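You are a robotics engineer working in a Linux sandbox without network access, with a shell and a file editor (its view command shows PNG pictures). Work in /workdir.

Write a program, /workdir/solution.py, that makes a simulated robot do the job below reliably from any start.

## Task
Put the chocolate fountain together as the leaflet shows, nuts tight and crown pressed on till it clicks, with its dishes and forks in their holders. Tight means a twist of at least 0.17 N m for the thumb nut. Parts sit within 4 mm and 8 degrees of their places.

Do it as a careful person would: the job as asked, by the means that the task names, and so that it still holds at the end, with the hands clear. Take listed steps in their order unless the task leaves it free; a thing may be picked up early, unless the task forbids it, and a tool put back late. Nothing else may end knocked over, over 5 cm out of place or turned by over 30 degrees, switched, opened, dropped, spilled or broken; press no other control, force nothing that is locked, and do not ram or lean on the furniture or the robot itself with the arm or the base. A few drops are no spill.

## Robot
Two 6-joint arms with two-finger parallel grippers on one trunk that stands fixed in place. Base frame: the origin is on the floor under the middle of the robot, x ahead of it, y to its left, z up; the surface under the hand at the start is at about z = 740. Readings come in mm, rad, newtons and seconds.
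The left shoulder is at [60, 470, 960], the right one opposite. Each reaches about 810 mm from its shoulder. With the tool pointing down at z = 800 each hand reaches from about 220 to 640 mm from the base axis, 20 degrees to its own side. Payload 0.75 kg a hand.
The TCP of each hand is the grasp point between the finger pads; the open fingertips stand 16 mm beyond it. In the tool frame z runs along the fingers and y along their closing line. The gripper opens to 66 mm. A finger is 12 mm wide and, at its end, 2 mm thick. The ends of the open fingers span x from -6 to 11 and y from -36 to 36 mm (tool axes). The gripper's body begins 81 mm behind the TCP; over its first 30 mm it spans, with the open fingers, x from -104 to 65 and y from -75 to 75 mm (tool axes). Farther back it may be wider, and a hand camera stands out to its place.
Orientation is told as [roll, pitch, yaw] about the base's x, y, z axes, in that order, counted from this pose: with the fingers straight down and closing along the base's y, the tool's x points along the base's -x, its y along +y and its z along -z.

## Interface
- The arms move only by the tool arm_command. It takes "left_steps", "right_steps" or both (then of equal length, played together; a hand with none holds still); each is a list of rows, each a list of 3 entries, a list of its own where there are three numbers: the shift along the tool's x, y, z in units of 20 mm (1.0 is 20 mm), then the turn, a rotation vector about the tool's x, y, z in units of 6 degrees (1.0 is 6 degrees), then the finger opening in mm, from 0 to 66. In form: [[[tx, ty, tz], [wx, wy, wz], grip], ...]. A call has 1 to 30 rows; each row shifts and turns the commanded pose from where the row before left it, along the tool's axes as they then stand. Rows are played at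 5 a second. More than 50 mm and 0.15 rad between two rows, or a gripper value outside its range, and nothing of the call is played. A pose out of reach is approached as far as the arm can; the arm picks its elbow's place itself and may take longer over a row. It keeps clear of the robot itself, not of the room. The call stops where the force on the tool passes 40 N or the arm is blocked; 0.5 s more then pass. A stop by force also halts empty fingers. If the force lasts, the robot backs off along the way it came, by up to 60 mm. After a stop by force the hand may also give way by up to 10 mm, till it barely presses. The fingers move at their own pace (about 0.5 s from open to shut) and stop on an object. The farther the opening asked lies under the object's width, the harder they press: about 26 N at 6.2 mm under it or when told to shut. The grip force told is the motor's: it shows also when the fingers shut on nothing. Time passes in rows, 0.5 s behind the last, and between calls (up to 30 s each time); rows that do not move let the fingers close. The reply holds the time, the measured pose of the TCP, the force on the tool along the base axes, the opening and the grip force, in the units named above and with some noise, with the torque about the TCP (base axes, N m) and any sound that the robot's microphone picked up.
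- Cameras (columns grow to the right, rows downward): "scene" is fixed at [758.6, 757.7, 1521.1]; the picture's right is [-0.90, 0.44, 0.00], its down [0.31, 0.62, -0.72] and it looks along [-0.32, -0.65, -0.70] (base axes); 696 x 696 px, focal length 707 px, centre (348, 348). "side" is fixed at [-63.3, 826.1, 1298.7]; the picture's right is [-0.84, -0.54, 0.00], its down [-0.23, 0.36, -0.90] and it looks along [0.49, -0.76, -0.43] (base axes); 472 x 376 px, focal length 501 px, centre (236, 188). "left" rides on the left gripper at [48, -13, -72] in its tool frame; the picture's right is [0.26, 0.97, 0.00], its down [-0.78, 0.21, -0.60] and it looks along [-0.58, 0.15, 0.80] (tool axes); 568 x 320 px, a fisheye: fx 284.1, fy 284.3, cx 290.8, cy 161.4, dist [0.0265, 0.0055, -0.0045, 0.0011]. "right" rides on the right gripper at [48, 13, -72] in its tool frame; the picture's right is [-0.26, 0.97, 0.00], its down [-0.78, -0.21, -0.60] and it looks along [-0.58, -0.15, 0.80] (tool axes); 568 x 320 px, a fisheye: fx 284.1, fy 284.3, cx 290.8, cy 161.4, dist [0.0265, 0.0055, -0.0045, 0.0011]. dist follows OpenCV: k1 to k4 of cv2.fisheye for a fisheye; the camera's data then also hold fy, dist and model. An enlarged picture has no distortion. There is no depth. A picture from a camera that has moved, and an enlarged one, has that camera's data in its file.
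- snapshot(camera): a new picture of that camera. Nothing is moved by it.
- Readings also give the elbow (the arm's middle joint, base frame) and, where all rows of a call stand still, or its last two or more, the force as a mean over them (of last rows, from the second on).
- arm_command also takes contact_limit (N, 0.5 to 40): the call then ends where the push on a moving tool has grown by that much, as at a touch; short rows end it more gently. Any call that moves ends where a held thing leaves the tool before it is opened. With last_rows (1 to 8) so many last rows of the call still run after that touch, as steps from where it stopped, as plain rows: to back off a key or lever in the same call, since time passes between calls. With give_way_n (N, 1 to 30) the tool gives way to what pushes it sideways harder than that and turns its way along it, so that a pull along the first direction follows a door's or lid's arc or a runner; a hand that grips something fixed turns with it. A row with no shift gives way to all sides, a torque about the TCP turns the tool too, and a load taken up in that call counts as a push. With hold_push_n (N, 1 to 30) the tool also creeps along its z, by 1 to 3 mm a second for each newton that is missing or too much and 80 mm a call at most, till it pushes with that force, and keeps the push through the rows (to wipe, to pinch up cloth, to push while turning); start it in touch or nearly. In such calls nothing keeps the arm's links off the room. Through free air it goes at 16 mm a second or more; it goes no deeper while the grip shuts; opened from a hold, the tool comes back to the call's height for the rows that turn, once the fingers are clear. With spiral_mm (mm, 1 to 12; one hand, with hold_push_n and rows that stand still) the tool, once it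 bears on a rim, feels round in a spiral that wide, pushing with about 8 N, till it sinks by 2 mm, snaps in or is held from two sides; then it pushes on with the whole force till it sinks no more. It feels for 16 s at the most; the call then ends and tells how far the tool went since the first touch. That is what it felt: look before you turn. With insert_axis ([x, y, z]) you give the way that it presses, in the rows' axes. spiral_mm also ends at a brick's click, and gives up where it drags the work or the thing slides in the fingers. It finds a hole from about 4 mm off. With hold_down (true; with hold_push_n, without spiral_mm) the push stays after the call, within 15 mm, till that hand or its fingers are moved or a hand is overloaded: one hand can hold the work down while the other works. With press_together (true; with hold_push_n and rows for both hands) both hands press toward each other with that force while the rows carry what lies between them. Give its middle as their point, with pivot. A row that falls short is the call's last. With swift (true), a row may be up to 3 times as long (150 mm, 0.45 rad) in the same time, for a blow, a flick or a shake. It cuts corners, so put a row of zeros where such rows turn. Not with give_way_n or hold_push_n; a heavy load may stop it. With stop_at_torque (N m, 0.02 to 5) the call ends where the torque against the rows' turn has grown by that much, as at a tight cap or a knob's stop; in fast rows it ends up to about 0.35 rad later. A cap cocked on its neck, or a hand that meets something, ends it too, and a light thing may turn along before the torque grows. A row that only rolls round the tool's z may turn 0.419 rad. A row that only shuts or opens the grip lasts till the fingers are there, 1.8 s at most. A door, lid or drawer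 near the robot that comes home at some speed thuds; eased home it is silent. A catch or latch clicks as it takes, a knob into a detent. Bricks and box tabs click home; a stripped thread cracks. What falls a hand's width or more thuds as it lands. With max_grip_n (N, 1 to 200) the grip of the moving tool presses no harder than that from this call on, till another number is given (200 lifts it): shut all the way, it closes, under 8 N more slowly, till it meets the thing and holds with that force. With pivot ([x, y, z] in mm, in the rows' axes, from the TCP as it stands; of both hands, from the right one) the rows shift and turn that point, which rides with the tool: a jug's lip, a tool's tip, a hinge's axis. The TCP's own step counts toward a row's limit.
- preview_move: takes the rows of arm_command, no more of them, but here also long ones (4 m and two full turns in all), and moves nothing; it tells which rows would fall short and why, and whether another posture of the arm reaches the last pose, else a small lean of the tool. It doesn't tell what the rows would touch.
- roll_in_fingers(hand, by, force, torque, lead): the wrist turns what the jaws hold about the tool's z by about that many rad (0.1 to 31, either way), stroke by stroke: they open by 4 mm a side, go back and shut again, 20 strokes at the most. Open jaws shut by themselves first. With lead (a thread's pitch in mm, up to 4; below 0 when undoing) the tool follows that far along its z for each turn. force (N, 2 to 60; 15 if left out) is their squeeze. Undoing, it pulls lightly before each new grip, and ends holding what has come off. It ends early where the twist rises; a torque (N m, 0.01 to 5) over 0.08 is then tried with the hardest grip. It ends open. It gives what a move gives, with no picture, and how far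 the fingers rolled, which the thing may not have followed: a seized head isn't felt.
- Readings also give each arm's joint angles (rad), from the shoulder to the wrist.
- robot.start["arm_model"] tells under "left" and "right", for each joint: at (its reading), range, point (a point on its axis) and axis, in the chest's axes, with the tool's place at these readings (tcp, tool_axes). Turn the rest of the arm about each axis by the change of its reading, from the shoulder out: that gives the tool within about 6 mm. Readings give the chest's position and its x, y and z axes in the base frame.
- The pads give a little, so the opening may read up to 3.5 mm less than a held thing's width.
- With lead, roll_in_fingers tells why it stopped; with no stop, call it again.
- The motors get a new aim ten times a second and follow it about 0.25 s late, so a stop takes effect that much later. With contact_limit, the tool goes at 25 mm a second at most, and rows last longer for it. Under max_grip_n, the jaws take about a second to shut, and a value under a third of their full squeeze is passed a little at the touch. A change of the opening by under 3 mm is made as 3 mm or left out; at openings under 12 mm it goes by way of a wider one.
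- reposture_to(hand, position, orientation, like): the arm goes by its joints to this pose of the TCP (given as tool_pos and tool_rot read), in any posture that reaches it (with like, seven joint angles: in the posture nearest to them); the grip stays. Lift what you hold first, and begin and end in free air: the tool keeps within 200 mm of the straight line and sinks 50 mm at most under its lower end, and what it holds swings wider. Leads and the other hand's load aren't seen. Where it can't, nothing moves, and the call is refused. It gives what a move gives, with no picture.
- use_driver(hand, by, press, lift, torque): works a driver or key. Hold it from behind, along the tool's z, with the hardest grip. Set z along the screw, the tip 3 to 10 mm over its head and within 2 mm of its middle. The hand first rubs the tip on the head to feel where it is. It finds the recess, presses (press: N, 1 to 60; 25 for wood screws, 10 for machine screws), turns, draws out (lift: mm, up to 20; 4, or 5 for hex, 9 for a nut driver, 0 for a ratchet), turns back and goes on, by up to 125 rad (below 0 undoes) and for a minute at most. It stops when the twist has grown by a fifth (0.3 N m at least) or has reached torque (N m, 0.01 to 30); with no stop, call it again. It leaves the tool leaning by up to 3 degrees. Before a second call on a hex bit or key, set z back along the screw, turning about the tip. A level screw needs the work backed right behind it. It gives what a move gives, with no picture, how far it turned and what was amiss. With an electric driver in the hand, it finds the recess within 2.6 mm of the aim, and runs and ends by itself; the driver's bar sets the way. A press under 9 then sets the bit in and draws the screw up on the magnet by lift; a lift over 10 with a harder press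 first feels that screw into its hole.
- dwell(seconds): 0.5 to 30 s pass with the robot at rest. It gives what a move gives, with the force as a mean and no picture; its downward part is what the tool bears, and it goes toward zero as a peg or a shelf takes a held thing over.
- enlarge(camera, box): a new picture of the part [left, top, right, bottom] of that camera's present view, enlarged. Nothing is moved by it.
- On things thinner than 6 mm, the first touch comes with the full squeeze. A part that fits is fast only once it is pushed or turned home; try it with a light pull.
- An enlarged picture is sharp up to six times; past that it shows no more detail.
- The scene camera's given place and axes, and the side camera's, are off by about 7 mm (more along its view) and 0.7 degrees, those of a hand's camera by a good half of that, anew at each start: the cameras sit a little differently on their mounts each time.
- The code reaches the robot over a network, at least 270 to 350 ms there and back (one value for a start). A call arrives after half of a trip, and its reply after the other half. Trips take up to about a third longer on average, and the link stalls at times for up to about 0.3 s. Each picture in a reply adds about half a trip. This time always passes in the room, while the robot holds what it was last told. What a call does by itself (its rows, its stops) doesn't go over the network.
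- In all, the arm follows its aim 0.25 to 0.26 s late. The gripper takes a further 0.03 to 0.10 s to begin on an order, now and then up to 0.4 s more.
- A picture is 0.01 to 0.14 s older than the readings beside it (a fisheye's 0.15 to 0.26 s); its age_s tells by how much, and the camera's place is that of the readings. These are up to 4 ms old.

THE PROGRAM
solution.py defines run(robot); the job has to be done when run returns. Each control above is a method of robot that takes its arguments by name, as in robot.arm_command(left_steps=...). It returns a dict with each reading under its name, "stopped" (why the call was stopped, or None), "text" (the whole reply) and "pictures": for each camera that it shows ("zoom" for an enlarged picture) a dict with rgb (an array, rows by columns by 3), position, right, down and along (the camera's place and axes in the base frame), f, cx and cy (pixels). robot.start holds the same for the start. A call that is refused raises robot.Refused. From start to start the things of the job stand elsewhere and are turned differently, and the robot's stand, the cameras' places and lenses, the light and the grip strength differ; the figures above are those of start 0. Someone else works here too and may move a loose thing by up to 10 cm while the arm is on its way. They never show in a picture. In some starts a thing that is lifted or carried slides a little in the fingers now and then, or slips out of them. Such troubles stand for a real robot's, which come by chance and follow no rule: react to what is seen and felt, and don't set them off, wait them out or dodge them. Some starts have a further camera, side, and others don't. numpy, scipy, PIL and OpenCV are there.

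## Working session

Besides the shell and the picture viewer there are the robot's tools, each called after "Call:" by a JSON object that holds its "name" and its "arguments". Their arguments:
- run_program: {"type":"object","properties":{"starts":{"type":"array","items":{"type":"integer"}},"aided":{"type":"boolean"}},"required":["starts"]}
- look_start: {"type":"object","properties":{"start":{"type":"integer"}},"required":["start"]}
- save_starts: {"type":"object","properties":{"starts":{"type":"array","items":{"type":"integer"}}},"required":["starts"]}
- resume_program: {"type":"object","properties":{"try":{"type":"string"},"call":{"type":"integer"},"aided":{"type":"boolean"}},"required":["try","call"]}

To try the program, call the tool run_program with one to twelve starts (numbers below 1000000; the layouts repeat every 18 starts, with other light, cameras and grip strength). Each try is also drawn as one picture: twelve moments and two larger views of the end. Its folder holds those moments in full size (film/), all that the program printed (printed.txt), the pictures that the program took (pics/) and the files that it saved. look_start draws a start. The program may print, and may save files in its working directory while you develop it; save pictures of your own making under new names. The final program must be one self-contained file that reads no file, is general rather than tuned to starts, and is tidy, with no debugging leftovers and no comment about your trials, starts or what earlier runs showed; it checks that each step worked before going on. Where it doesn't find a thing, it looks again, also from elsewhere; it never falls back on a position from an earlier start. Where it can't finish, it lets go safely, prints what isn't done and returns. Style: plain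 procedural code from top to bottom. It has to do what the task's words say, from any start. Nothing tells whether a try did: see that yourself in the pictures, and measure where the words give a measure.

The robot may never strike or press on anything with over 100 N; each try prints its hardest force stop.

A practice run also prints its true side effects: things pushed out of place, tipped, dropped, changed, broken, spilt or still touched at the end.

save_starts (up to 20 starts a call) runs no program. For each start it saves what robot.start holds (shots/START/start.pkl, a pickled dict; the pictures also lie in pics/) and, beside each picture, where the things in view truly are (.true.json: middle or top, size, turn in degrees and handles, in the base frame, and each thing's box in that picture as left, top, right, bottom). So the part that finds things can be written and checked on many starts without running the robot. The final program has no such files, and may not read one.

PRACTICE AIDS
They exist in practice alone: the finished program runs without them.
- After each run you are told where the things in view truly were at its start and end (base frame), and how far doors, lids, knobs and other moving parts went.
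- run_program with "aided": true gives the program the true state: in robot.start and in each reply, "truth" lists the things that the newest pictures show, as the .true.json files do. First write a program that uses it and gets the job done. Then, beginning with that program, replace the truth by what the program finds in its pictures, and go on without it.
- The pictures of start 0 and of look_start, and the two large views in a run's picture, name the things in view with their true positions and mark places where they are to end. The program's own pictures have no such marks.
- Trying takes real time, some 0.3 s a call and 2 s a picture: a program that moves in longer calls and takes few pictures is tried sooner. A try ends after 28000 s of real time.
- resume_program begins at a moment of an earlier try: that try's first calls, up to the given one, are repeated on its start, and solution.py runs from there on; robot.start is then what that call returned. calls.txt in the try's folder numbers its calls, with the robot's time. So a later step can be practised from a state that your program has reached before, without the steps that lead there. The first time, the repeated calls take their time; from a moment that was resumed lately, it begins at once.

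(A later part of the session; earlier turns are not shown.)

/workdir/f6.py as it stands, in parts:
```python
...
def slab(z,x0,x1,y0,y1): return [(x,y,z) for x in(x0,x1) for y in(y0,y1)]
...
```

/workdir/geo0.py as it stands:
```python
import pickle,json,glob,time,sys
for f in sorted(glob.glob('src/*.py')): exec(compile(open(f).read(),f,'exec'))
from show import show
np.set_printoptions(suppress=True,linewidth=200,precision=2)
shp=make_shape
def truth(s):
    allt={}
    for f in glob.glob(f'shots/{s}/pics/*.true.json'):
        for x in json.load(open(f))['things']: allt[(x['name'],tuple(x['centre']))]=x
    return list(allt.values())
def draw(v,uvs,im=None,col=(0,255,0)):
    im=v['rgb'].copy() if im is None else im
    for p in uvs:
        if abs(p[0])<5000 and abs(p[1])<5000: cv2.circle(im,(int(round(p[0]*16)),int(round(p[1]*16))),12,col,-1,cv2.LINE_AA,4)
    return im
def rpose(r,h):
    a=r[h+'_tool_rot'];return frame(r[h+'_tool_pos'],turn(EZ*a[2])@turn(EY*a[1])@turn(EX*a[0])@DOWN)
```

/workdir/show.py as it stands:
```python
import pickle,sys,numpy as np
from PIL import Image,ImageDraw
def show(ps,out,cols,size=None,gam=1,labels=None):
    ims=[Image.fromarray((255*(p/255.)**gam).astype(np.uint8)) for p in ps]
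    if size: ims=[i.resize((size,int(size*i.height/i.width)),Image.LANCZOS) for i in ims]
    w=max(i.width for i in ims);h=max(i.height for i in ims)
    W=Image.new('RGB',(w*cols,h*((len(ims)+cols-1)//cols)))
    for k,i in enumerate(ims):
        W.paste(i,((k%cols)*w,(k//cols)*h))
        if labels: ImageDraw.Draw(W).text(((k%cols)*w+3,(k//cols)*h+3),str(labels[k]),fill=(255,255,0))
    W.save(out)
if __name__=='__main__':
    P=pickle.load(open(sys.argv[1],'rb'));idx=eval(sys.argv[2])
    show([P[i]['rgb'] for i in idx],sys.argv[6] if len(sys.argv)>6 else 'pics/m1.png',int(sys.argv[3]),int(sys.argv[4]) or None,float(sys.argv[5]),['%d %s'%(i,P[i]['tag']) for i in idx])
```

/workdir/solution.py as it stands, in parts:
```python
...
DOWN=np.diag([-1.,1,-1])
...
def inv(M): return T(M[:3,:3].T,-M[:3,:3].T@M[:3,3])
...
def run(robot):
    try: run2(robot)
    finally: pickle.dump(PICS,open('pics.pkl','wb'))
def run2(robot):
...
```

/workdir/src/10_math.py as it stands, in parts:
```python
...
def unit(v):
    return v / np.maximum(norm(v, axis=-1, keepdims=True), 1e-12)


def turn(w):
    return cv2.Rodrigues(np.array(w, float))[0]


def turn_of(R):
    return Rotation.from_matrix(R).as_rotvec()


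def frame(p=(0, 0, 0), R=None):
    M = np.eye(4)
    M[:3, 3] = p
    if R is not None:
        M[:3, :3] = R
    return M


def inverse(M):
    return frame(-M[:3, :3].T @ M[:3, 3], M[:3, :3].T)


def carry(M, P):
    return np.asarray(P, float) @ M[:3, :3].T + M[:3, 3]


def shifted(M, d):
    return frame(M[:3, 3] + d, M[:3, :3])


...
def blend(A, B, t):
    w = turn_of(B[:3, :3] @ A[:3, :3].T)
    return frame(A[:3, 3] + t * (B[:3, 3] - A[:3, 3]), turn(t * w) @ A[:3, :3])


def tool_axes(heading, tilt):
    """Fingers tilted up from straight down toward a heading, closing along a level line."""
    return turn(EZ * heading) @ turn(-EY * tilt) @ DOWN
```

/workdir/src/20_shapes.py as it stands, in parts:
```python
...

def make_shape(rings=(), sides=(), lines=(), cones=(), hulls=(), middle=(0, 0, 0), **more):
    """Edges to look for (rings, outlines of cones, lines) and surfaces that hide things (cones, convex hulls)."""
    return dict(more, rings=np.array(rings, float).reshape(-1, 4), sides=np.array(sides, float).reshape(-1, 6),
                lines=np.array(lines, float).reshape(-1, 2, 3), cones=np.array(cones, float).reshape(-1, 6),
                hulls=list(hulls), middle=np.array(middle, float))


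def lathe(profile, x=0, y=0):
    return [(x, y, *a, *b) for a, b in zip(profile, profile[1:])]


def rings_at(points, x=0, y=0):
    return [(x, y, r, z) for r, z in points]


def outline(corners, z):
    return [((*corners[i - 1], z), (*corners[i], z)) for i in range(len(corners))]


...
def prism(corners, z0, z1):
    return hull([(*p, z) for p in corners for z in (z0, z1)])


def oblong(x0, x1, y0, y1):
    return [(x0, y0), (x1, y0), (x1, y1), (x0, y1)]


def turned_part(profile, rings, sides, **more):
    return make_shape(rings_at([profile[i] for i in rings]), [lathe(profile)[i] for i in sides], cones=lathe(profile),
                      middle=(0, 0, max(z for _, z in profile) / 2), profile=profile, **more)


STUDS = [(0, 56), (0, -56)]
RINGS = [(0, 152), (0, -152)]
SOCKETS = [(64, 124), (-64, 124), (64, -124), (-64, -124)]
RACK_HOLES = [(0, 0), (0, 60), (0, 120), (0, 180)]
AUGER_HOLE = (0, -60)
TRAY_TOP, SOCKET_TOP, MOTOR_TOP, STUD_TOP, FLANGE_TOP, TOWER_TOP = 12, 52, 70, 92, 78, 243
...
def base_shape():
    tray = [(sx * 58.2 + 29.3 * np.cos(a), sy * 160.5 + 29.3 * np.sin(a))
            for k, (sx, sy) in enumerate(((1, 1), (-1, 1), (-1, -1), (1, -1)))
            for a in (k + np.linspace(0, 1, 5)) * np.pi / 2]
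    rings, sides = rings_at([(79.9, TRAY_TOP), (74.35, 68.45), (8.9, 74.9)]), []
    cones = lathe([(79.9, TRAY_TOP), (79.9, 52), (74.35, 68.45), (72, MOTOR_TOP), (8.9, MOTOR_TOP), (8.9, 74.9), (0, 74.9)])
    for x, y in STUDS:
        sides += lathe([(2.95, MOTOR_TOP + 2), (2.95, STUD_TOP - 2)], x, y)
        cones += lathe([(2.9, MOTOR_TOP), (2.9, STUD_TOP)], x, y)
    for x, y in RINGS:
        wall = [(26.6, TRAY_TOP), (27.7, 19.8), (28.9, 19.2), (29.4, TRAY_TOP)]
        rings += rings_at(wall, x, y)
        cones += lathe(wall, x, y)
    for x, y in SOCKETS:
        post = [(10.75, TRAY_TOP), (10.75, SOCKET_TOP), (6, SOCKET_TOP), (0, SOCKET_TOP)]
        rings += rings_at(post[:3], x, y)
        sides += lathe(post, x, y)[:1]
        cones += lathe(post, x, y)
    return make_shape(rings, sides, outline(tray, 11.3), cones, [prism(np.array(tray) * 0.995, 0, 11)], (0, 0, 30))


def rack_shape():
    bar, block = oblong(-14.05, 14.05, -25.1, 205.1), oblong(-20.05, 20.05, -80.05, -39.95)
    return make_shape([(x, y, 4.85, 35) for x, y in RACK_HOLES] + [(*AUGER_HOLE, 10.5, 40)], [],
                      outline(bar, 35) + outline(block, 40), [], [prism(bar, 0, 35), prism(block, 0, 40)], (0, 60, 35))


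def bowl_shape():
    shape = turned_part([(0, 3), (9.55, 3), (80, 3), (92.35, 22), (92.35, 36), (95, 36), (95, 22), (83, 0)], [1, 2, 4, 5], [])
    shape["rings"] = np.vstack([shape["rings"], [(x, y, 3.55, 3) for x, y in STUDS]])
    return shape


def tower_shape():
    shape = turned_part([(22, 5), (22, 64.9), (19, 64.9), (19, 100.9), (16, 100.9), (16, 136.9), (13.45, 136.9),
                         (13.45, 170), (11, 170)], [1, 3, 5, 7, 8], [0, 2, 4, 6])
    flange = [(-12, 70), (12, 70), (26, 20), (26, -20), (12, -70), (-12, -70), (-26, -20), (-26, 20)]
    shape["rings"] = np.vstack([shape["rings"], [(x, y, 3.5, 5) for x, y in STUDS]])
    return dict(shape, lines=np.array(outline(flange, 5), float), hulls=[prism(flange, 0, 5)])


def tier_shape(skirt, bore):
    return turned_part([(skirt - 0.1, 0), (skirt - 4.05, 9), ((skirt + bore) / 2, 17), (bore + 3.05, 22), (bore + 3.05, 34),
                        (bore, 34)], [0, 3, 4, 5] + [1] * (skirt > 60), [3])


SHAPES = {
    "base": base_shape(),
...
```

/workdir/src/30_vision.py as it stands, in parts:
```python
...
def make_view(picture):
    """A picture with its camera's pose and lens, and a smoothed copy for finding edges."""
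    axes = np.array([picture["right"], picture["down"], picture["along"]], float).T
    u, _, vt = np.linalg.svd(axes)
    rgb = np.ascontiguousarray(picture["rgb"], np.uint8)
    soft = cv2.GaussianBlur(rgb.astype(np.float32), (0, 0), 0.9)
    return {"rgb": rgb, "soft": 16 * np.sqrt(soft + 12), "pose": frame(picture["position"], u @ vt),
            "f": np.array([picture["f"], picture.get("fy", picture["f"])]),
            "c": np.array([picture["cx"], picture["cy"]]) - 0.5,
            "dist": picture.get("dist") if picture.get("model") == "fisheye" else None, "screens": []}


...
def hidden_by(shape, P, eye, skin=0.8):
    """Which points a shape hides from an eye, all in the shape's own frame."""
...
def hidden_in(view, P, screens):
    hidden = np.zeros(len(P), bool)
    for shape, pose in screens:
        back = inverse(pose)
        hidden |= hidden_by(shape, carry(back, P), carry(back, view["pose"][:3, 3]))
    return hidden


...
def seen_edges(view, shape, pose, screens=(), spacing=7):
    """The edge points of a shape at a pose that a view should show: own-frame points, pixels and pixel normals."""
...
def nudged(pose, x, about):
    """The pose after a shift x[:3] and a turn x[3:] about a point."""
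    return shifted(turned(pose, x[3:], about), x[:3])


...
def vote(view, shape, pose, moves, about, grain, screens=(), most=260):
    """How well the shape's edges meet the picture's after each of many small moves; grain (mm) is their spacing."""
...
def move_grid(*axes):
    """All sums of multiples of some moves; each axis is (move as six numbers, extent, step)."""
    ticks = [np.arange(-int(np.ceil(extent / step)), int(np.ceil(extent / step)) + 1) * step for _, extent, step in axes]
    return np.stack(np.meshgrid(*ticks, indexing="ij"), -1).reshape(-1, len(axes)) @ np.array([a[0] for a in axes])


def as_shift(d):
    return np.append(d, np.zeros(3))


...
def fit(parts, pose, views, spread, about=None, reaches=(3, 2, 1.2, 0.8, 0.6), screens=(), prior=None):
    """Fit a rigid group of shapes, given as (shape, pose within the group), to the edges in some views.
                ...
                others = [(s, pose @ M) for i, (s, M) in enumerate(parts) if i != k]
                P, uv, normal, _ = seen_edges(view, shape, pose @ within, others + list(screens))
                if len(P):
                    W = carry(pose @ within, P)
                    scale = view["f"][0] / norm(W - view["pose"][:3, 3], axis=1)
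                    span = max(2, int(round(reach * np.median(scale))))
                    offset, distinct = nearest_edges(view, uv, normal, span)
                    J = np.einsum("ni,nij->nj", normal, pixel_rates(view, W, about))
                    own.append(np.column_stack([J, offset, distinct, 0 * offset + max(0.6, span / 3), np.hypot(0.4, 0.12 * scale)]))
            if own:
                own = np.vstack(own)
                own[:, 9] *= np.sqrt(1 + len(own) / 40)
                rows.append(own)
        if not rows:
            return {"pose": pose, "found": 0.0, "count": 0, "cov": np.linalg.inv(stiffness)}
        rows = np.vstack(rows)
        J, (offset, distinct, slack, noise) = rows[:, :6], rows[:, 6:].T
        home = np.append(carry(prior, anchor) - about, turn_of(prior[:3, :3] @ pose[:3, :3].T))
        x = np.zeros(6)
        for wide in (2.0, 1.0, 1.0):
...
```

View /workdir/pics/m1.png

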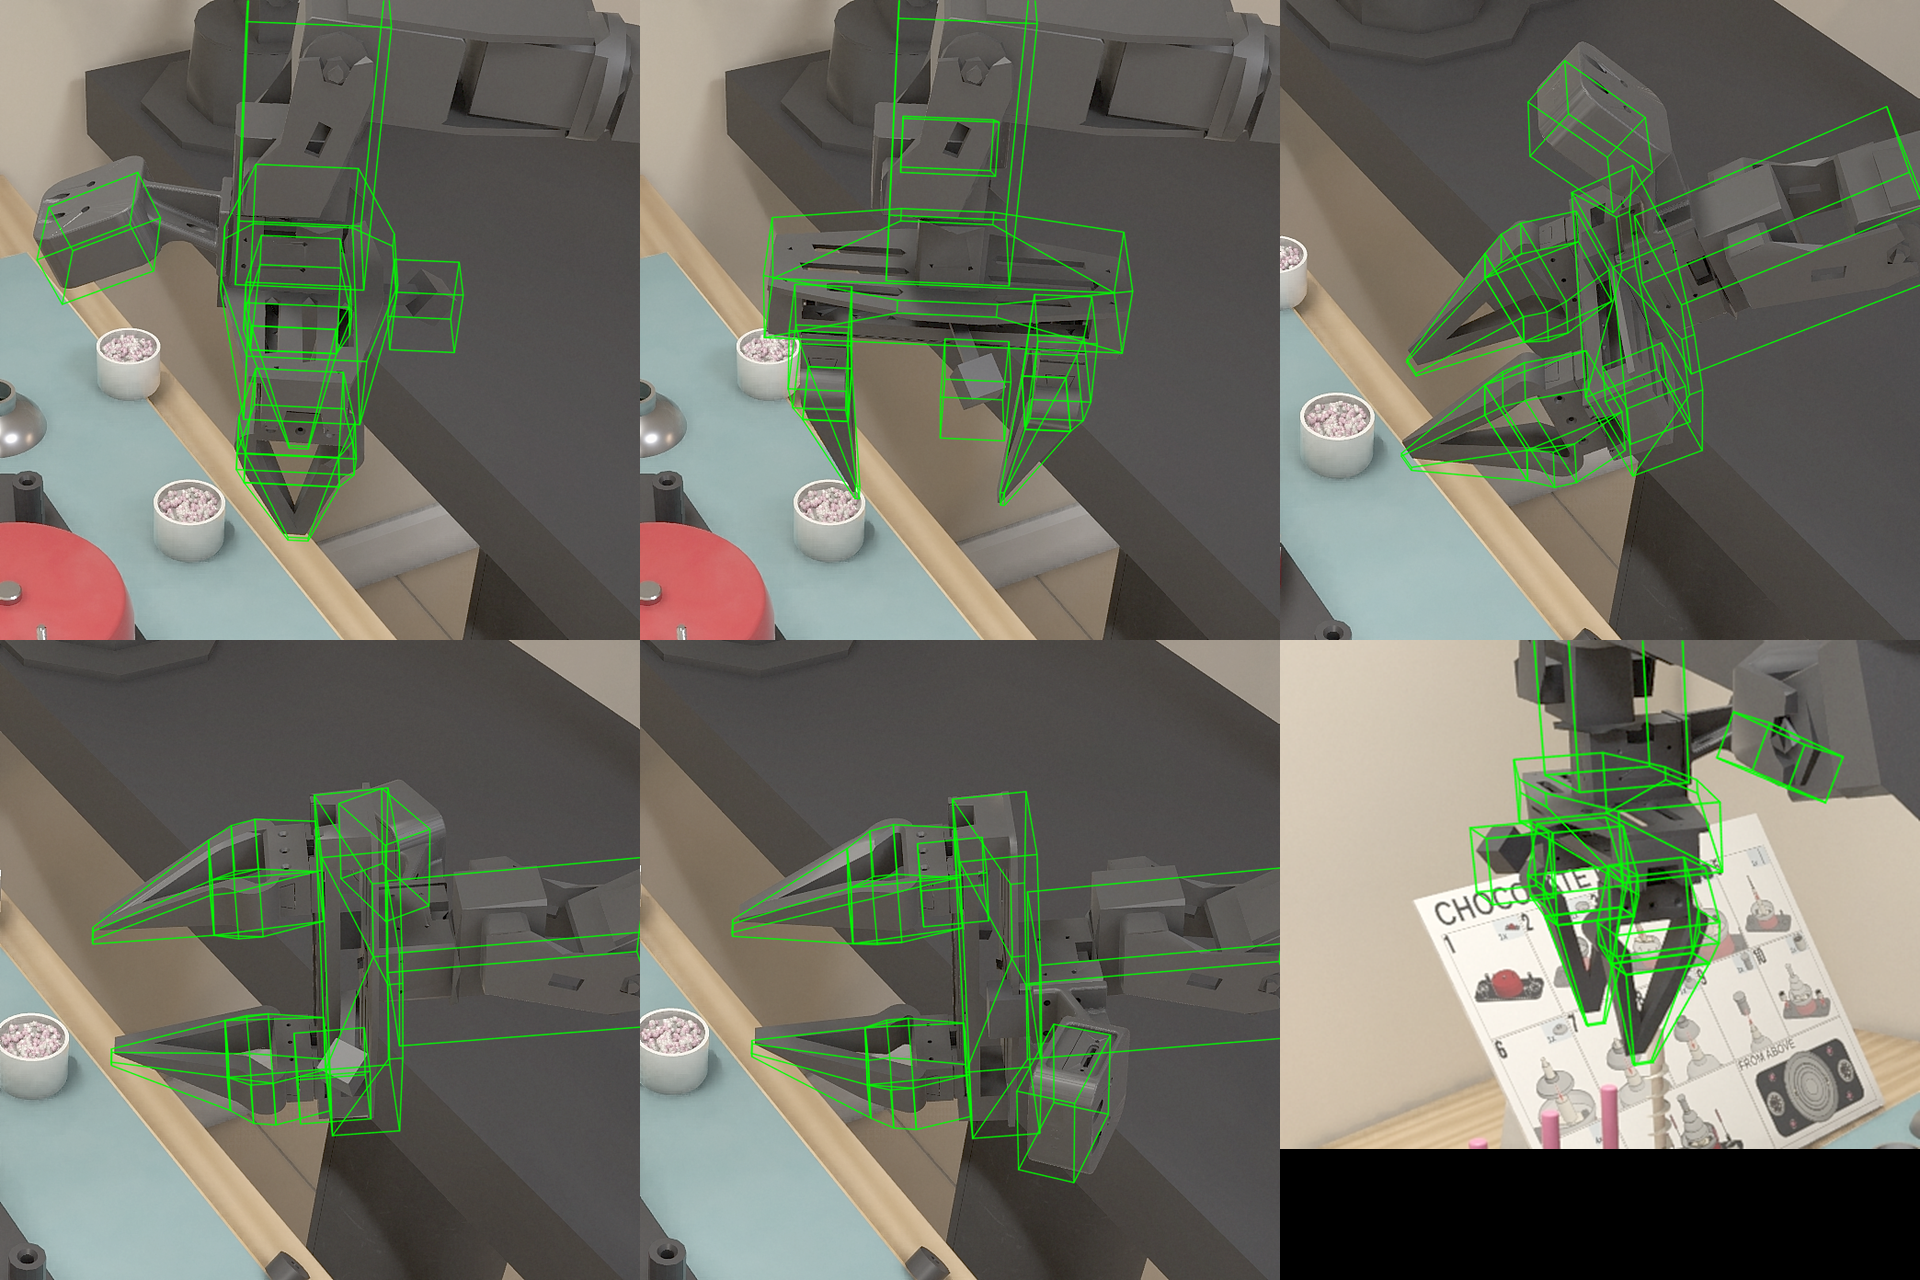

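View /workdir/pics/m2.png

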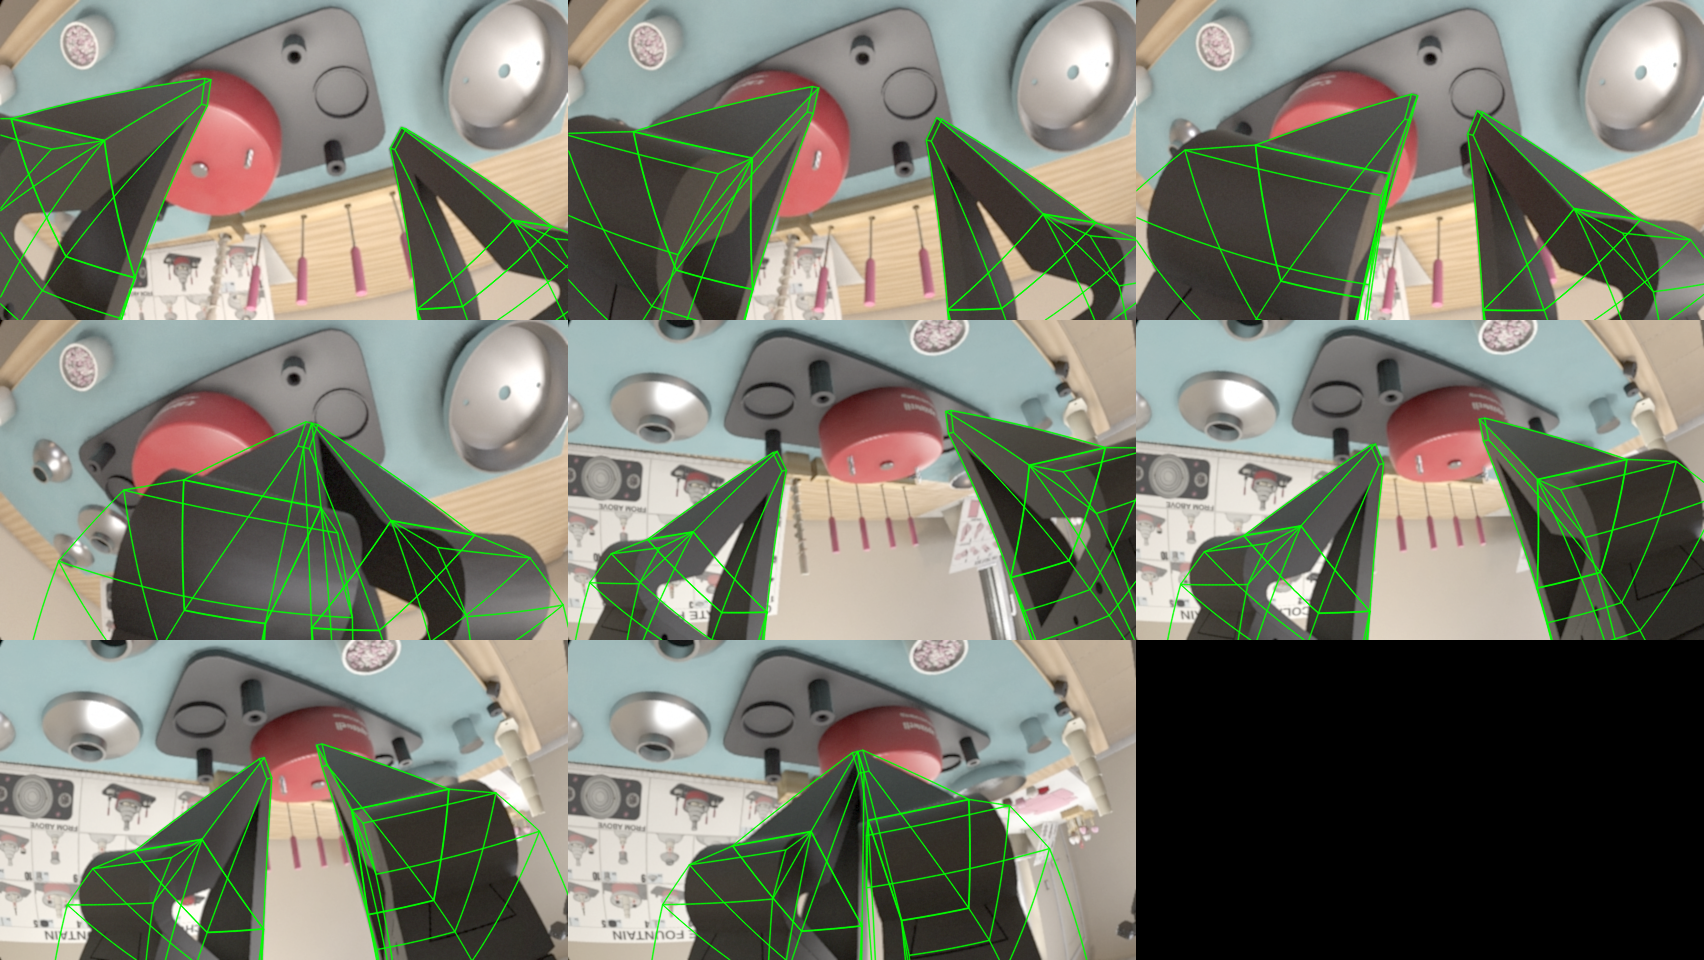

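```bash
cd /workdir
python3 - <<'E'
import re
s=open('src/20_shapes.py').read()
s=s.replace('''def make_shape(rings=(), sides=(), lines=(), cones=(), hulls=(), middle=(0, 0, 0), **more):
    """Edges to look for (rings, outlines of cones, lines) and surfaces that hide things (cones, convex hulls)."""
    return dict(more, rings=np.array(rings, float).reshape(-1, 4), sides=np.array(sides, float).reshape(-1, 6),
                lines=np.array(lines, float).reshape(-1, 2, 3), cones=np.array(cones, float).reshape(-1, 6),
                hulls=list(hulls), middle=np.array(middle, float))
''','''def make_shape(middle, size, rings=(), sides=(), lines=(), cones=(), hulls=(), bulk=()):
    """A shape within size of its middle: edges to look for (rings, outlines of cones, lines), surfaces that hide things
    (cones, convex hulls) and the room it takes up (blocks)."""
    return {"middle": np.array(middle, float), "size": size, "rings": np.array(rings, float).reshape(-1, 4),
            "sides": np.array(sides, float).reshape(-1, 6), "lines": np.array(lines, float).reshape(-1, 2, 3),
            "cones": np.array(cones, float).reshape(-1, 6), "hulls": list(hulls), "bulk": np.array(bulk, float).reshape(-1, 9)}


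def block(r, z0, z1, x=0, y=0, half=(0, 0), hollow=-1e4):
    """An upright block: all within r of a rectangle, but for a hollow round its middle. The last number is its yaw."""
    return (x, y, *half, r, hollow, z0, z1, 0)
''')
s=s.replace('''def turned_part(profile, rings, sides, **more):
    return make_shape(rings_at([profile[i] for i in rings]), [lathe(profile)[i] for i in sides], cones=lathe(profile),
                      middle=(0, 0, max(z for _, z in profile) / 2), profile=profile, **more)
''','''def turned_part(profile, rings, sides, bulk):
    r, h = np.max(profile, axis=0)
    return make_shape((0, 0, h / 2), np.hypot(r, h / 2), rings_at([profile[i] for i in rings]),
                      [lathe(profile)[i] for i in sides], cones=lathe(profile), bulk=bulk)
''')
s=s.replace('''    return make_shape(rings, sides, outline(tray, 11.3), cones, [prism(np.array(tray) * 0.995, 0, 11)], (0, 0, 30))''',
'''    bulk = [block(30, 0, TRAY_TOP, half=(58, 160)), block(80, 0, MOTOR_TOP)] + [block(11, 0, SOCKET_TOP, *p) for p in SOCKETS]
    bulk += [block(29.5, 0, 20, *p) for p in RINGS] + [block(3, 0, STUD_TOP, *p) for p in STUDS]
    return make_shape((0, 0, 30), 205, rings, sides, outline(tray, 11.3), cones, [prism(np.array(tray) * 0.995, 0, 11)], bulk)''')
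s=s.replace('''    bar, block = oblong(-14.05, 14.05, -25.1, 205.1), oblong(-20.05, 20.05, -80.05, -39.95)
    return make_shape([(x, y, 4.85, 35) for x, y in RACK_HOLES] + [(*AUGER_HOLE, 10.5, 40)], [],
                      outline(bar, 35) + outline(block, 40), [], [prism(bar, 0, 35), prism(block, 0, 40)], (0, 60, 35))''',
'''    bar, stand = oblong(-14.05, 14.05, -25.1, 205.1), oblong(-20.05, 20.05, -80.05, -39.95)
    return make_shape((0, 60, 35), 155, [(x, y, 4.85, 35) for x, y in RACK_HOLES] + [(*AUGER_HOLE, 10.5, 40)],
                      lines=outline(bar, 35) + outline(stand, 40), hulls=[prism(bar, 0, 35), prism(stand, 0, 40)],
                      bulk=[block(0, 0, 35, 0, 90, (14, 115)), block(0, 0, 40, *AUGER_HOLE, (20, 20))])''')
s=s.replace('''(95, 22), (83, 0)], [1, 2, 4, 5], [])''','''(95, 22), (83, 0)], [1, 2, 4, 5], [],
                        [block(95, 0, 36, hollow=91), block(92, 0, 14, hollow=82), block(83, 0, 3)])''')
s=s.replace('''(13.45, 170), (11, 170)], [1, 3, 5, 7, 8], [0, 2, 4, 6])''','''(13.45, 170), (11, 170)], [1, 3, 5, 7, 8], [0, 2, 4, 6],
                        [block(22, 0, 5, half=(0, 48)), block(22, 0, 65), block(19, 0, 101), block(16, 0, 137), block(13.5, 0, 170)])''')
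s=s.replace('''return dict(shape, lines=''','''return dict(shape, size=112, lines=''')
s=s.replace('''[0, 3, 4, 5] + [1] * (skirt > 60), [3])''','''[0, 3, 4, 5] + [1] * (skirt > 60), [3],
                       [block(skirt, 0, 9), block((skirt + bore) / 2, 0, 17), block(bore + 3, 0, 34)])''')
s=s[:s.index('SHAPES = {')]+'''def slab(z, x0, x1, y0, y1):
    return [(x, y, z) for x, y in oblong(x0, x1, y0, y1)]


def finger_pieces(opening):
    """Corners of the convex pieces of both fingers, in the tool's frame."""
    root = slab(-36, -22.5, 17.7, 5.5, 26)
    pieces = (slab(TIP[2], -1.2, 8, 0, 2) + root, root + slab(-47, -27, 26, 5.5, 30) + slab(-57, -27, 26, 5.5, 31) + slab(-81, -20, 17, 5.5, 31))
    return [(np.array(p) + EY * opening / 2) * [1, side, 1] for side in (-1, 1) for p in pieces]


def body_pieces(hand):
    """Corners of the gripper's rail, counterweight, camera and neck."""
    y = -13 if hand == "left" else 13
    return [np.array(p, float) for p in (
        slab(-81, -24, 22, -75, 75) + slab(-111, -24, 22, -75, 75) + slab(-111, -36, 36, -20, 20),
        [(x, side * 24, z) for x, z in ((-103, -95), (-62, -113), (-117, -123), (-74, -143)) for side in (-1, 1)],
        slab(-70, 44, 54, y - 8, y + 8) + slab(-82, 40, 66, y - 13, y + 13) + slab(-94, 48, 62, y - 10, y + 10),
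        slab(-111, -45, 22, -27, 27) + slab(-215, -45, 22, -27, 27))]


def fingers_shape(opening):
    outlines = [((-1.16, -0.1, 15.7), (-19.9, 5.1, -30)), ((8.04, -0.1, 15.7), (-1.16, -0.1, 15.7)), ((8.04, 2, 15.7), (16.66, 23.06, -30))]
    return make_shape(TIP, 130, lines=[(np.array(line) + EY * opening / 2) * [1, side, 1] for side in (-1, 1) for line in outlines])


TIP = np.array([3.4, 0, 15.7])
SHAPES = {
    "base": base_shape(),
    "rack": rack_shape(),
    "bowl": bowl_shape(),
    "tower": tower_shape(),
    "nut": turned_part([(3.25, 0), (12.2, 0), (12.2, 14), (3.25, 14)], [0, 1, 2, 3], [1], [block(12.3, 0, 14)]),
    "auger": turned_part([(4.45, 0), (4.45, 148), (6.5, 150), (6.5, 185.5), (0, 185.5)], [3], [0, 2],
                         [block(9, 0, 150), block(6.5, 0, 186)]),
    "large tier": tier_shape(64, 19.5),
    "medium tier": tier_shape(52, 16.5),
    "small tier": tier_shape(40, 14),
    "crown": turned_part([(17.5, 0), (17.5, 35), (21.45, 40), (21.45, 46), (0, 46)], [0, 2, 3], [0, 2], [block(21.5, 0, 46)]),
    "dish": turned_part([(25.4, 1.35), (25.5, 36), (22.85, 36), (0, 36)], [0, 1, 2], [0], [block(25.5, 0, 36)]),
    "fork": turned_part([(1.75, 0), (1.75, 100), (5.85, 104), (5.85, 157), (0, 157)], [3], [0, 2],
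                        [block(2, 0, 100), block(6, 100, 158)]),
}
'''
open('src/20_shapes.py','w').write(s)
s=open('src/30_vision.py').read()
s=s.replace('''    for shape, pose in screens:
        back = inverse(pose)
        hidden |= hidden_by(shape, carry(back, P), carry(back, view["pose"][:3, 3]))
''','''    eye = view["pose"][:3, 3]
    rays = unit(P - eye)
    for shape, pose in screens:
        near = ~hidden & (norm(np.cross(rays, carry(pose, shape["middle"]) - eye), axis=1) < shape["size"])
        if near.any():
            back = inverse(pose)
            hidden[near] = hidden_by(shape, carry(back, P[near]), carry(back, eye))
''')
s=s.replace('''"dist": picture.get("dist") if picture.get("model") == "fisheye" else None, "screens": []}''','''"dist": picture.get("dist") if picture.get("model") == "fisheye" else None, "screens": [], "doubt": 0.12}''')
s=s.replace('np.hypot(0.4, 0.12 * scale)','np.hypot(0.4, view["doubt"] * scale)').replace('len(own) / 40','len(own) / 10')
open('src/30_vision.py','w').write(s)
E
cat > t2.py <<'E'
exec(open('geo0.py').read())
F=fingers_shape(66)
def mount_fit(v):
    # v pose in tool frame
    best=[]
    for d in move_grid(*[(as_shift(e),6,6) for e in np.eye(3)]):
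        M=frame(d[:3]);mv=move_grid(*[(as_shift(e),3,1.5) for e in np.eye(3)])
        sc=vote(v,F,M,mv,TIP,1.5);best.append((sc.max(),d+mv[sc.argmax()]))
    best.sort(key=lambda b:-b[0])
    rs=[fit([(F,np.eye(4))],frame(b[1][:3]),[v],[5,5,5,.6*RAD,.6*RAD,.6*RAD],about=v['pose'][:3,3],reaches=(2,1.5,1,.6,.4,.3),prior=np.eye(4)) for b in best[:3]]
    return max(rs,key=lambda r:r['found']),[round(r['found'],2) for r in rs]
X=[];ims=[]
for s in range(18):
    st=pickle.load(open(f'shots/{s}/start.pkl','rb'))
    for h in('left','right'):
        v=make_view(st['pictures'][h]);v['pose']=inverse(rpose(st,h))@v['pose'];t0=time.time()
        r,fs=mount_fit(v);M=inverse(r['pose'])@v['pose'];x=np.r_[M[:3,3]-v['pose'][:3,3],turn_of(r['pose'][:3,:3].T)/RAD];X.append(x)
        print(s,h,fs,x,'%.1f'%(time.time()-t0));ims.append(draw(v,seen_edges(v,F,r['pose'])[1]))
X=np.array(X);print(X.mean(0),X.std(0),X[::2].mean(0),X[1::2].mean(0))
show(ims,'pics/m1.png',6,330,0.8)
E
python3 t2.py
```

```text
0 left [np.float64(0.91), np.float64(0.91), np.float64(0.91)] [-5.34 -3.81  4.76 -0.08  0.02 -0.06] 0.1
0 right [np.float64(0.91), np.float64(0.91), np.float64(0.91)] [ 4.07 -0.24 -5.78  0.29  0.16 -0.01] 0.1
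1 left [np.float64(0.95), np.float64(0.95), np.float64(0.95)] [-0.31  6.38  1.51 -0.42  0.39  0.33] 0.1
1 right [np.float64(0.93), np.float64(0.93), np.float64(0.93)] [-1.97  0.2   0.51 -0.02  0.64 -0.06] 0.1
2 left [np.float64(0.95), np.float64(0.95), np.float64(0.95)] [ 2.34  0.99 -0.26 -0.12  0.25 -0.26] 0.1
2 right [np.float64(0.97), np.float64(0.96), np.float64(0.67)] [-0.31 -1.3   4.17  0.06  0.33  0.06] 0.1
3 left [np.float64(0.95), np.float64(0.95), np.float64(0.85)] [ 0.1  -2.04 -3.9   0.09  0.31 -0.53] 0.2
3 right [np.float64(0.93), np.float64(0.93), np.float64(0.93)] [ 0.67  2.71 -2.39  0.03  0.38  0.21] 0.2
4 left [np.float64(0.91), np.float64(0.91), np.float64(0.91)] [ 3.   -0.04 -5.82 -0.23  0.24 -0.03] 0.2
4 right [np.float64(0.96), np.float64(0.96), np.float64(0.96)] [ 6.62  1.99 -1.1  -0.    0.32  0.33] 0.2
5 left [np.float64(0.97), np.float64(0.97), np.float64(0.97)] [ 1.68 -0.51 -3.6   0.01  0.29 -0.05] 0.2
5 right [np.float64(0.91), np.float64(0.91), np.float64(0.91)] [ 2.54 -0.21 -1.6  -0.16  0.18  0.44] 0.2
6 left [np.float64(0.96), np.float64(0.96), np.float64(0.96)] [ 6.21 -2.98 -4.24  0.01  0.19 -0.11] 0.2
6 right [np.float64(0.96), np.float64(0.96), np.float64(0.78)] [-5.47 -0.09  0.89 -0.2  -0.03  0.42] 0.2
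7 left [np.float64(0.95), np.float64(0.95), np.float64(0.95)] [-3.3   2.62  0.56  0.02  0.1  -0.37] 0.2
7 right [np.float64(0.95), np.float64(0.95), np.float64(0.95)] [ 2.23  2.97 -0.46  0.13  0.17 -0.11] 0.2
8 left [np.float64(0.9), np.float64(0.9), np.float64(0.74)] [-1.16  1.22  2.93  0.05  0.22 -0.12] 0.2
8 right [np.float64(0.95), np.float64(0.95), np.float64(0.95)] [-5.71 -2.05  1.49 -0.09  0.45  0.53] 0.2
9 left [np.float64(0.97), np.float64(0.97), np.float64(0.97)] [ 1.47  4.36 -0.51 -0.13  0.17 -0.17] 0.2
9 right [np.float64(0.92), np.float64(0.92), np.float64(0.92)] [-2.57  4.18 -0.2  -0.05 -0.13  0.42] 0.2
10 left [np.float64(0.91), np.float64(0.91), np.float64(0.62)] [-3.35  1.    9.52  0.04  0.09 -0.05] 0.2
10 right [np.float64(0.9), np.float64(0.9), np.float64(0.9)] [ 3.11  3.1   2.29  0.18  0.48 -0.2 ] 0.1
11 left [np.float64(0.96), np.float64(0.96), np.float64(0.96)] [-4.01  0.92 -2.58  0.02  0.4  -0.12] 0.1
11 right [np.float64(0.79), np.float64(0.79), np.float64(0.55)] [-5.17 -0.82  5.85  0.15  0.18 -0.08] 0.1
12 left [np.float64(0.94), np.float64(0.94), np.float64(0.94)] [ 1.39 -1.88 -5.44 -0.03  0.15 -0.24] 0.1
12 right [np.float64(0.93), np.float64(0.93), np.float64(0.93)] [-3.06  0.94  0.59  0.17  0.15 -0.08] 0.1
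13 left [np.float64(0.92), np.float64(0.92), np.float64(0.92)] [-4.08  0.06  6.39  0.05  0.23 -0.42] 0.1
13 right [np.float64(0.94), np.float64(0.94), np.float64(0.94)] [-1.33  3.94  8.02  0.08  0.39 -0.43] 0.1
14 left [np.float64(0.93), np.float64(0.93), np.float64(0.93)] [ 2.28 -1.72 -1.48 -0.02  0.29 -0.11] 0.1
14 right [np.float64(0.91), np.float64(0.91), np.float64(0.91)] [ 4.48  3.67 -6.14  0.09  0.29  0.04] 0.1
15 left [np.float64(0.96), np.float64(0.96), np.float64(0.96)] [ 0.06  3.28 -1.4  -0.12 -0.03 -0.22] 0.1
15 right [np.float64(0.92), np.float64(0.92), np.float64(0.74)] [-1.16 -0.29  2.67  0.08  0.35  0.07] 0.1
16 left [np.float64(0.9), np.float64(0.9), np.float64(0.9)] [ 1.23  0.25 -3.25 -0.21  0.48  0.06] 0.1
16 right [np.float64(0.88), np.float64(0.88), np.float64(0.76)] [-1.43 -0.56  2.66 -0.02  0.18  0.32] 0.1
17 left [np.float64(0.91), np.float64(0.91), np.float64(0.91)] [ 2.26  0.27 -6.25 -0.1   0.29 -0.19] 0.1
17 right [np.float64(0.87), np.float64(0.87), np.float64(0.87)] [-3.25 -4.93  8.61  0.19  0.4   0.12] 0.1
[-0.2   0.6   0.19 -0.01  0.25 -0.02] [3.26 2.42 4.18 0.14 0.16 0.26] [ 0.03  0.47 -0.73 -0.07  0.23 -0.15] [-0.43  0.73  1.12  0.05  0.27  0.11]
```

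```bash
cd /workdir && sed -i 's/(-19.9, 5.1, -30)/(-20.1, 5.1, -30)/; s/(16.66, 23.06, -30)/(16.46, 23.06, -30)/' src/20_shapes.py && cat > src/40_arms.py <<'E'


# ---------------------------------------------------------------- the arms' geometry

HANDS = ("left", "right")
OTHER = {"left": "right", "right": "left"}
SIDE = {"left": 1, "right": -1}
SHOULDER = {hand: np.array([60.0, 470 * SIDE[hand], 960]) for hand in HANDS}
UPPER_ARM, FOREARM, HAND_LENGTH, KINK = 305.9, 300.1, 199.45, 0.196
JOINT_RANGE = np.array([[-1.6, -1.7, 0.55, -2.85, 0.28, -2.85], [1.6, 1.15, 2.85, 2.85, 2.05, 2.85]])
ERROR_SPREAD = np.array([12, 12, 5, 0.006, 0.006, 0.02] + [0.006, 0.012, 0.012, 0.03, 0.03, 0.03] + [0.003, 0.004, 0.02, 0.02]
                        + [0.4, 0.4, 0.4, 0.006, 0.006, 0.006])

arms = {}


def links(hand, q):
    """Points on the six joints' axes, those axes, and the tool's pose."""
    waist = turn(EZ * q[0])
    fore = waist @ turn(EY * (q[1] + q[2]))
    rolled = fore @ turn(EZ * q[3])
    R = rolled @ turn(EY * q[4]) @ turn(EZ * q[5])
    elbow = SHOULDER[hand] + waist @ turn(EY * (q[1] + KINK))[:, 2] * UPPER_ARM
    wrist = elbow + fore[:, 2] * FOREARM
    return (np.array([SHOULDER[hand], SHOULDER[hand], elbow, wrist, wrist, wrist]),
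            np.array([EZ, waist[:, 1], waist[:, 1], fore[:, 2], rolled[:, 1], R[:, 2]]), frame(wrist + R[:, 2] * HAND_LENGTH, R))


def joint_rates(hand, q, about):
    """Shift of a point on the hand and the hand's turn per radian of each joint: 6 x 6."""
    points, axes, _ = links(hand, q)
    return np.vstack([np.cross(axes, about - points).T, axes.T])


def wrist_angles(q, R):
    W = (turn(EZ * q[0]) @ turn(EY * (q[1] + q[2]))).T @ R
    return np.array([np.arctan2(W[1, 2], W[0, 2]), np.arccos(np.clip(W[2, 2], -1, 1)), np.arctan2(W[2, 1], -W[2, 0])])


def motor_angles(hand, M):
    """The joint angles for a tool pose as the motors read it; out of reach the arm is stretched toward it."""
    w = M[:3, 3] - M[:3, 2] * HAND_LENGTH - SHOULDER[hand]
    d, slope = norm(w), np.arctan2(np.hypot(w[0], w[1]), w[2])
    upper = slope - np.arccos(np.clip((UPPER_ARM ** 2 + d * d - FOREARM ** 2) / (2 * UPPER_ARM * d), -1, 1))
    fore = slope + np.arccos(np.clip((FOREARM ** 2 + d * d - UPPER_ARM ** 2) / (2 * FOREARM * d), -1, 1))
    q = np.array([np.arctan2(w[1], w[0]), upper - KINK, fore - upper + KINK])
    return np.append(q, wrist_angles(q, M[:3, :3]))


def within_range(q):
    return np.min(np.minimum(q - JOINT_RANGE[0], JOINT_RANGE[1] - q))


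def gravity_torques(hand, q):
    """Roughly what the arm's weight puts on each joint, in N m."""
    points, axes, M = links(hand, q)
    loads = ((1, 8, (points[1] + points[2]) / 2), (2, 7, (points[2] + points[3]) / 2), (5, 10, carry(M, (-12, 0, -115))))
    return sum(-weight * np.cross(np.cross(points - p, axes), EZ) @ np.zeros(3) - weight * np.cross(axes, p - points)[:, 2] * (np.arange(6) <= last)
               for last, weight, p in loads) / 1000


def joint_errors(hand, q):
    """How the joints' offsets and their sag under weight add to what the motors read: 6 x 10."""
    return np.hstack([np.eye(6), np.diag(gravity_torques(hand, q))[:, 1:5]])


def stand_of(hand):
    arm = arms[hand]
    return nudged(arm["stand"], arm["errors"][:6], np.zeros(3))


def true_angles(hand, q):
    return q + joint_errors(hand, q) @ arms[hand]["errors"][6:16]


def true_pose(hand, q):
    """Where the tool truly is, in the fountain's frame, when the motors read q."""
    return stand_of(hand) @ links(hand, true_angles(hand, q))[2]


def angles_for(hand, M):
    """What the motors must read for the tool to be at a pose in the fountain's frame."""
    true = motor_angles(hand, inverse(stand_of(hand)) @ M)
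    q = 2 * true - true_angles(hand, true)
    return q + true - true_angles(hand, q)


def tool_pose(hand):
    return true_pose(hand, arms[hand]["q"])


def mount_of(hand):
    arm = arms[hand]
    return nudged(arm["mount"], arm["errors"][16:], TIP)


def learn_errors(hand, q, camera, about, cov):
    """Take into the arm's errors that its camera was found at a pose, within cov of a shift and a turn about a point."""
    arm = arms[hand]
    stand, tool = stand_of(hand), true_pose(hand, q)
    expected = tool @ mount_of(hand)
    move = camera @ inverse(expected)
    miss = np.append(carry(move, about) - about, turn_of(move[:3, :3]))

    def rigid(R, centre):
        return np.block([[R, np.cross(R.T, about - centre).T], [np.zeros((3, 3)), R]])

    joints = np.kron(np.eye(2), stand[:3, :3]) @ joint_rates(hand, true_angles(hand, q), carry(inverse(stand), about))
    H = np.hstack([rigid(np.eye(3), np.zeros(3)), joints @ joint_errors(hand, q), rigid(tool[:3, :3], carry(tool, TIP))])
    play = joints * [0.0005, 0.001, 0.001, 0.003, 0.003, 0.003]
    S = H @ arm["cov"] @ H.T + cov + play @ play.T
    gain = arm["cov"] @ H.T @ np.linalg.inv(S)
    arm["errors"] = arm["errors"] + gain @ miss
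    arm["cov"] = arm["cov"] - gain @ S @ gain.T
E
python3 - <<'E'
s=open('src/40_arms.py').read()
s=s.replace('''    return sum(-weight * np.cross(np.cross(points - p, axes), EZ) @ np.zeros(3) - weight * np.cross(axes, p - points)[:, 2] * (np.arange(6) <= last)
               for last, weight, p in loads) / 1000''','''    return sum(-weight * np.cross(axes, p - points)[:, 2] * (np.arange(6) <= last) for last, weight, p in loads) / 1000''')
open('src/40_arms.py','w').write(s)
E
cat > src/50_moves.py <<'E'


# ---------------------------------------------------------------- moving

class Trouble(Exception):
    """A step did not work out."""


link = {}


def read(reply):
    for hand, arm in arms.items():
        roll, pitch, yaw = reply[hand + "_tool_rot"]
        arm["read"] = frame(reply[hand + "_tool_pos"], turn(EZ * yaw) @ turn(EY * pitch) @ turn(EX * roll) @ DOWN)
        arm["q"], arm["width"] = motor_angles(hand, arm["read"]), reply[hand + "_width"]
    link["reply"] = reply
    return reply


def send(hand, aims, grip=None, **options):
    """Play a row for each aim, given as motor angles; rows that are too long are split."""
    arm = arms[hand]
    arm["grip"] = arm["grip"] if grip is None else float(np.clip(grip, 0, 66))
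    rows, here = [], links(hand, arm["aim"])[2]
    for q in aims:
        goal, start = links(hand, q)[2], here
        step = inverse(start) @ goal
        count = int(max(norm(step[:3, 3]) / 48, norm(turn_of(step[:3, :3])) / 0.145)) + 1
        for k in range(count):
            there = blend(start, goal, (k + 1) / count)
            step, here = inverse(here) @ there, there
            rows.append([(step[:3, 3] / 20).tolist(), (turn_of(step[:3, :3]) / (6 * RAD)).tolist(), arm["grip"]])
    for k in range(0, len(rows), 30):
        reply = read(link["robot"].arm_command(**{hand + "_steps": rows[k:k + 30]}, **options))
        if reply["stopped"]:
            arm["aim"] = arm["q"]
            raise Trouble("the %s arm was stopped: %s" % (hand, reply["stopped"]))
    arm["aim"] = np.array(aims[-1])
    return reply
E
cat > build.py <<'E'
import glob,sys,base64,os
s=''.join(open(f).read() for f in sorted(glob.glob('src/*.py')))
if len(sys.argv)>1:
    s+='\n\n'+open('dev/lib.py').read()
    for a in sys.argv[1:]:
        if a.endswith('.pkl'): s+='\nSTATE=%r\n'%base64.b64encode(open(a,'rb').read())
        else: s+='\n\n'+open(f'dev/{a}.py').read()
open('solution.py','w').write(s)
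compile(s,'solution.py','exec')
E
mkdir -p dev && cat > dev/lib.py <<'E'
import pickle, time, os, base64
np.set_printoptions(suppress=True, linewidth=200, precision=2)
LOG = []
E
cat > dev/d1.py <<'E'
PICS=[]
def keep(tag,r):
    for k,p in r['pictures'].items():
        PICS.append(dict(p,tag=tag,kind=k,r={a:b for a,b in link['reply'].items() if a!='pictures'}))
def TP(p,az,t,roll=0): return frame(p,tool_axes(az*RAD,t*RAD)@turn(EZ*roll*RAD))
def goj(h,q1,rate=0.12):
    q0=arms[h]['aim'];n=int(max(np.abs(q1-q0)*[1.6,1.6,1.3,.8,1,.8])/rate)+1
    r=send(h,[q0+(q1-q0)*k/n for k in range(1,n+1)]);LOG.append(('goj',h,q1,arms[h]['q'],r['time_s'],n));return r
BAND=np.array([3.5,20,10,6,6,6])/1000
def settle(h,q,n=6):
    a=arms[h];M=links(h,q)[2]
    edge=a.setdefault('edge',np.array([-BAND,BAND])*0.7-[0,0.01,0,0,0,0])
    for it in range(n):
        e=q-a['q'];lever=norm(joint_rates(h,q,M[:3,3])[:3],axis=0)+60
        d=a['read'][:3,3]-M[:3,3];w=turn_of(a['read'][:3,:3]@M[:3,:3].T)/RAD
        print('  it',it,'d',d,'w',w,'e',e*1000,'edges',edge[0]*1000,edge[1]*1000)
        if norm(d[:2])<0.3 and abs(d[2])<0.6 and norm(w)<0.25: break
        s=np.where(np.abs(e)*lever>0.25,np.sign(e),0);j=np.arange(6);k=(s>0).astype(int)
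        mid=edge.mean(0);aim=np.where(s==0,a['q']+mid,q+edge[k,j]);q0=a['q']
        r=send(h,[aim,aim,aim,np.where(s==0,aim,q+mid)])
        LOG.append(('set',h,q,q0,aim,a['q'],r['time_s']))
        edge[k,j]=np.where(s==0,edge[k,j],aim-a['q'])
def run(robot):
    try: run2(robot)
    finally: pickle.dump(PICS,open('pics.pkl','wb'));pickle.dump(LOG,open('log.pkl','wb'))
def run2(robot):
    print(os.getcwd(),os.path.exists('/workdir/build.py'))
    link['robot']=robot
    for h in HANDS: arms[h]={'grip':66.}
    read(robot.start)
    for h in HANDS: arms[h]['aim']=arms[h]['q']
    B=np.array([t['centre'] for t in robot.start['truth'] if t['name']=='fountain base'][0]);B[2]=752
    goj('right',motor_angles('right',TP([280,-520,1100],-10,0)))
    h='left'
    q=motor_angles(h,TP(B+[-60,60,200],-44,15))
    goj(h,q);settle(h,q)
    for d in ([1,0,0],[0,1,0],[-1,-1,0],[0,0,-10],[.6,-.6,0],[0,0,-10],[-2,1,10]):
        print('move',d);q=motor_angles(h,shifted(links(h,q)[2],d));settle(h,q)
    q=motor_angles(h,TP(B+[0,0,200],-25,50))
    print('tilted');goj(h,q);settle(h,q)
    for d in ([1,0,0],[0,1,0],[-1,-1,0],[0,0,-10],[.6,-.6,0],[0,0,-10],[-2,1,10]):
        print('move',d);q=motor_angles(h,shifted(links(h,q)[2],d));settle(h,q)
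    # reposture
    for p,az,t in ((B+[0,0,205],-25,50),([380,300,1050],-10,10)):
        M=TP(p,az,t);a=Rotation.from_matrix(M[:3,:3]@DOWN).as_euler('xyz');t0=link['reply']['time_s']
        r=read(robot.reposture_to(hand=h,position=list(map(float,p)),orientation=a.tolist()));print(r['time_s']-t0,r['text'][:200])
        arms[h]['aim']=motor_angles(h,M);print('lag',(arms[h]['aim']-arms[h]['q'])*1000)
    rng=np.random.default_rng(1)
    for h in HANDS:
        n=0;qs=[]
        while len(qs)<16:
            t=rng.uniform(0,45);az=-SIDE[h]*44+rng.uniform(-55,55);ro=rng.choice([0,0,0,60,-60,120,-120])
            R=tool_axes(az*RAD,t*RAD)@turn(EZ*ro*RAD);d=R@unit(np.array([-.45,0,.9]))
            p=B+[0,SIDE[h]*40,40]-d*rng.uniform(250,380)-R@[48,0,-72];M=frame(p,R);q=motor_angles(h,M)
            if within_range(q)>0 and p[2]>960 and p[1]*SIDE[h]>-30 and p[0]<560: qs.append(q)
        qs.sort(key=lambda q:q[5]+q[3])
        for k,q in enumerate(qs):
            goj(h,q);read(robot.dwell(seconds=0.5));keep(h,robot.enlarge(camera=h,box=[104,0,464,320]))
            if k%5==2:
                for s in (1,-1):
                    send(h,[q+s*np.array([.03,.05,.04,.06,.06,.06]),q+s*np.array([.03,.05,.04,.06,.06,.06]),q,q]);read(robot.dwell(seconds=0.5));keep(h+' back%d'%s,robot.enlarge(camera=h,box=[104,0,464,320]))
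        goj(h,motor_angles(h,TP([280,SIDE[h]*520,1100],SIDE[h]*10,0)))
E
python3 build.py d1
```

```text
(no output)
```

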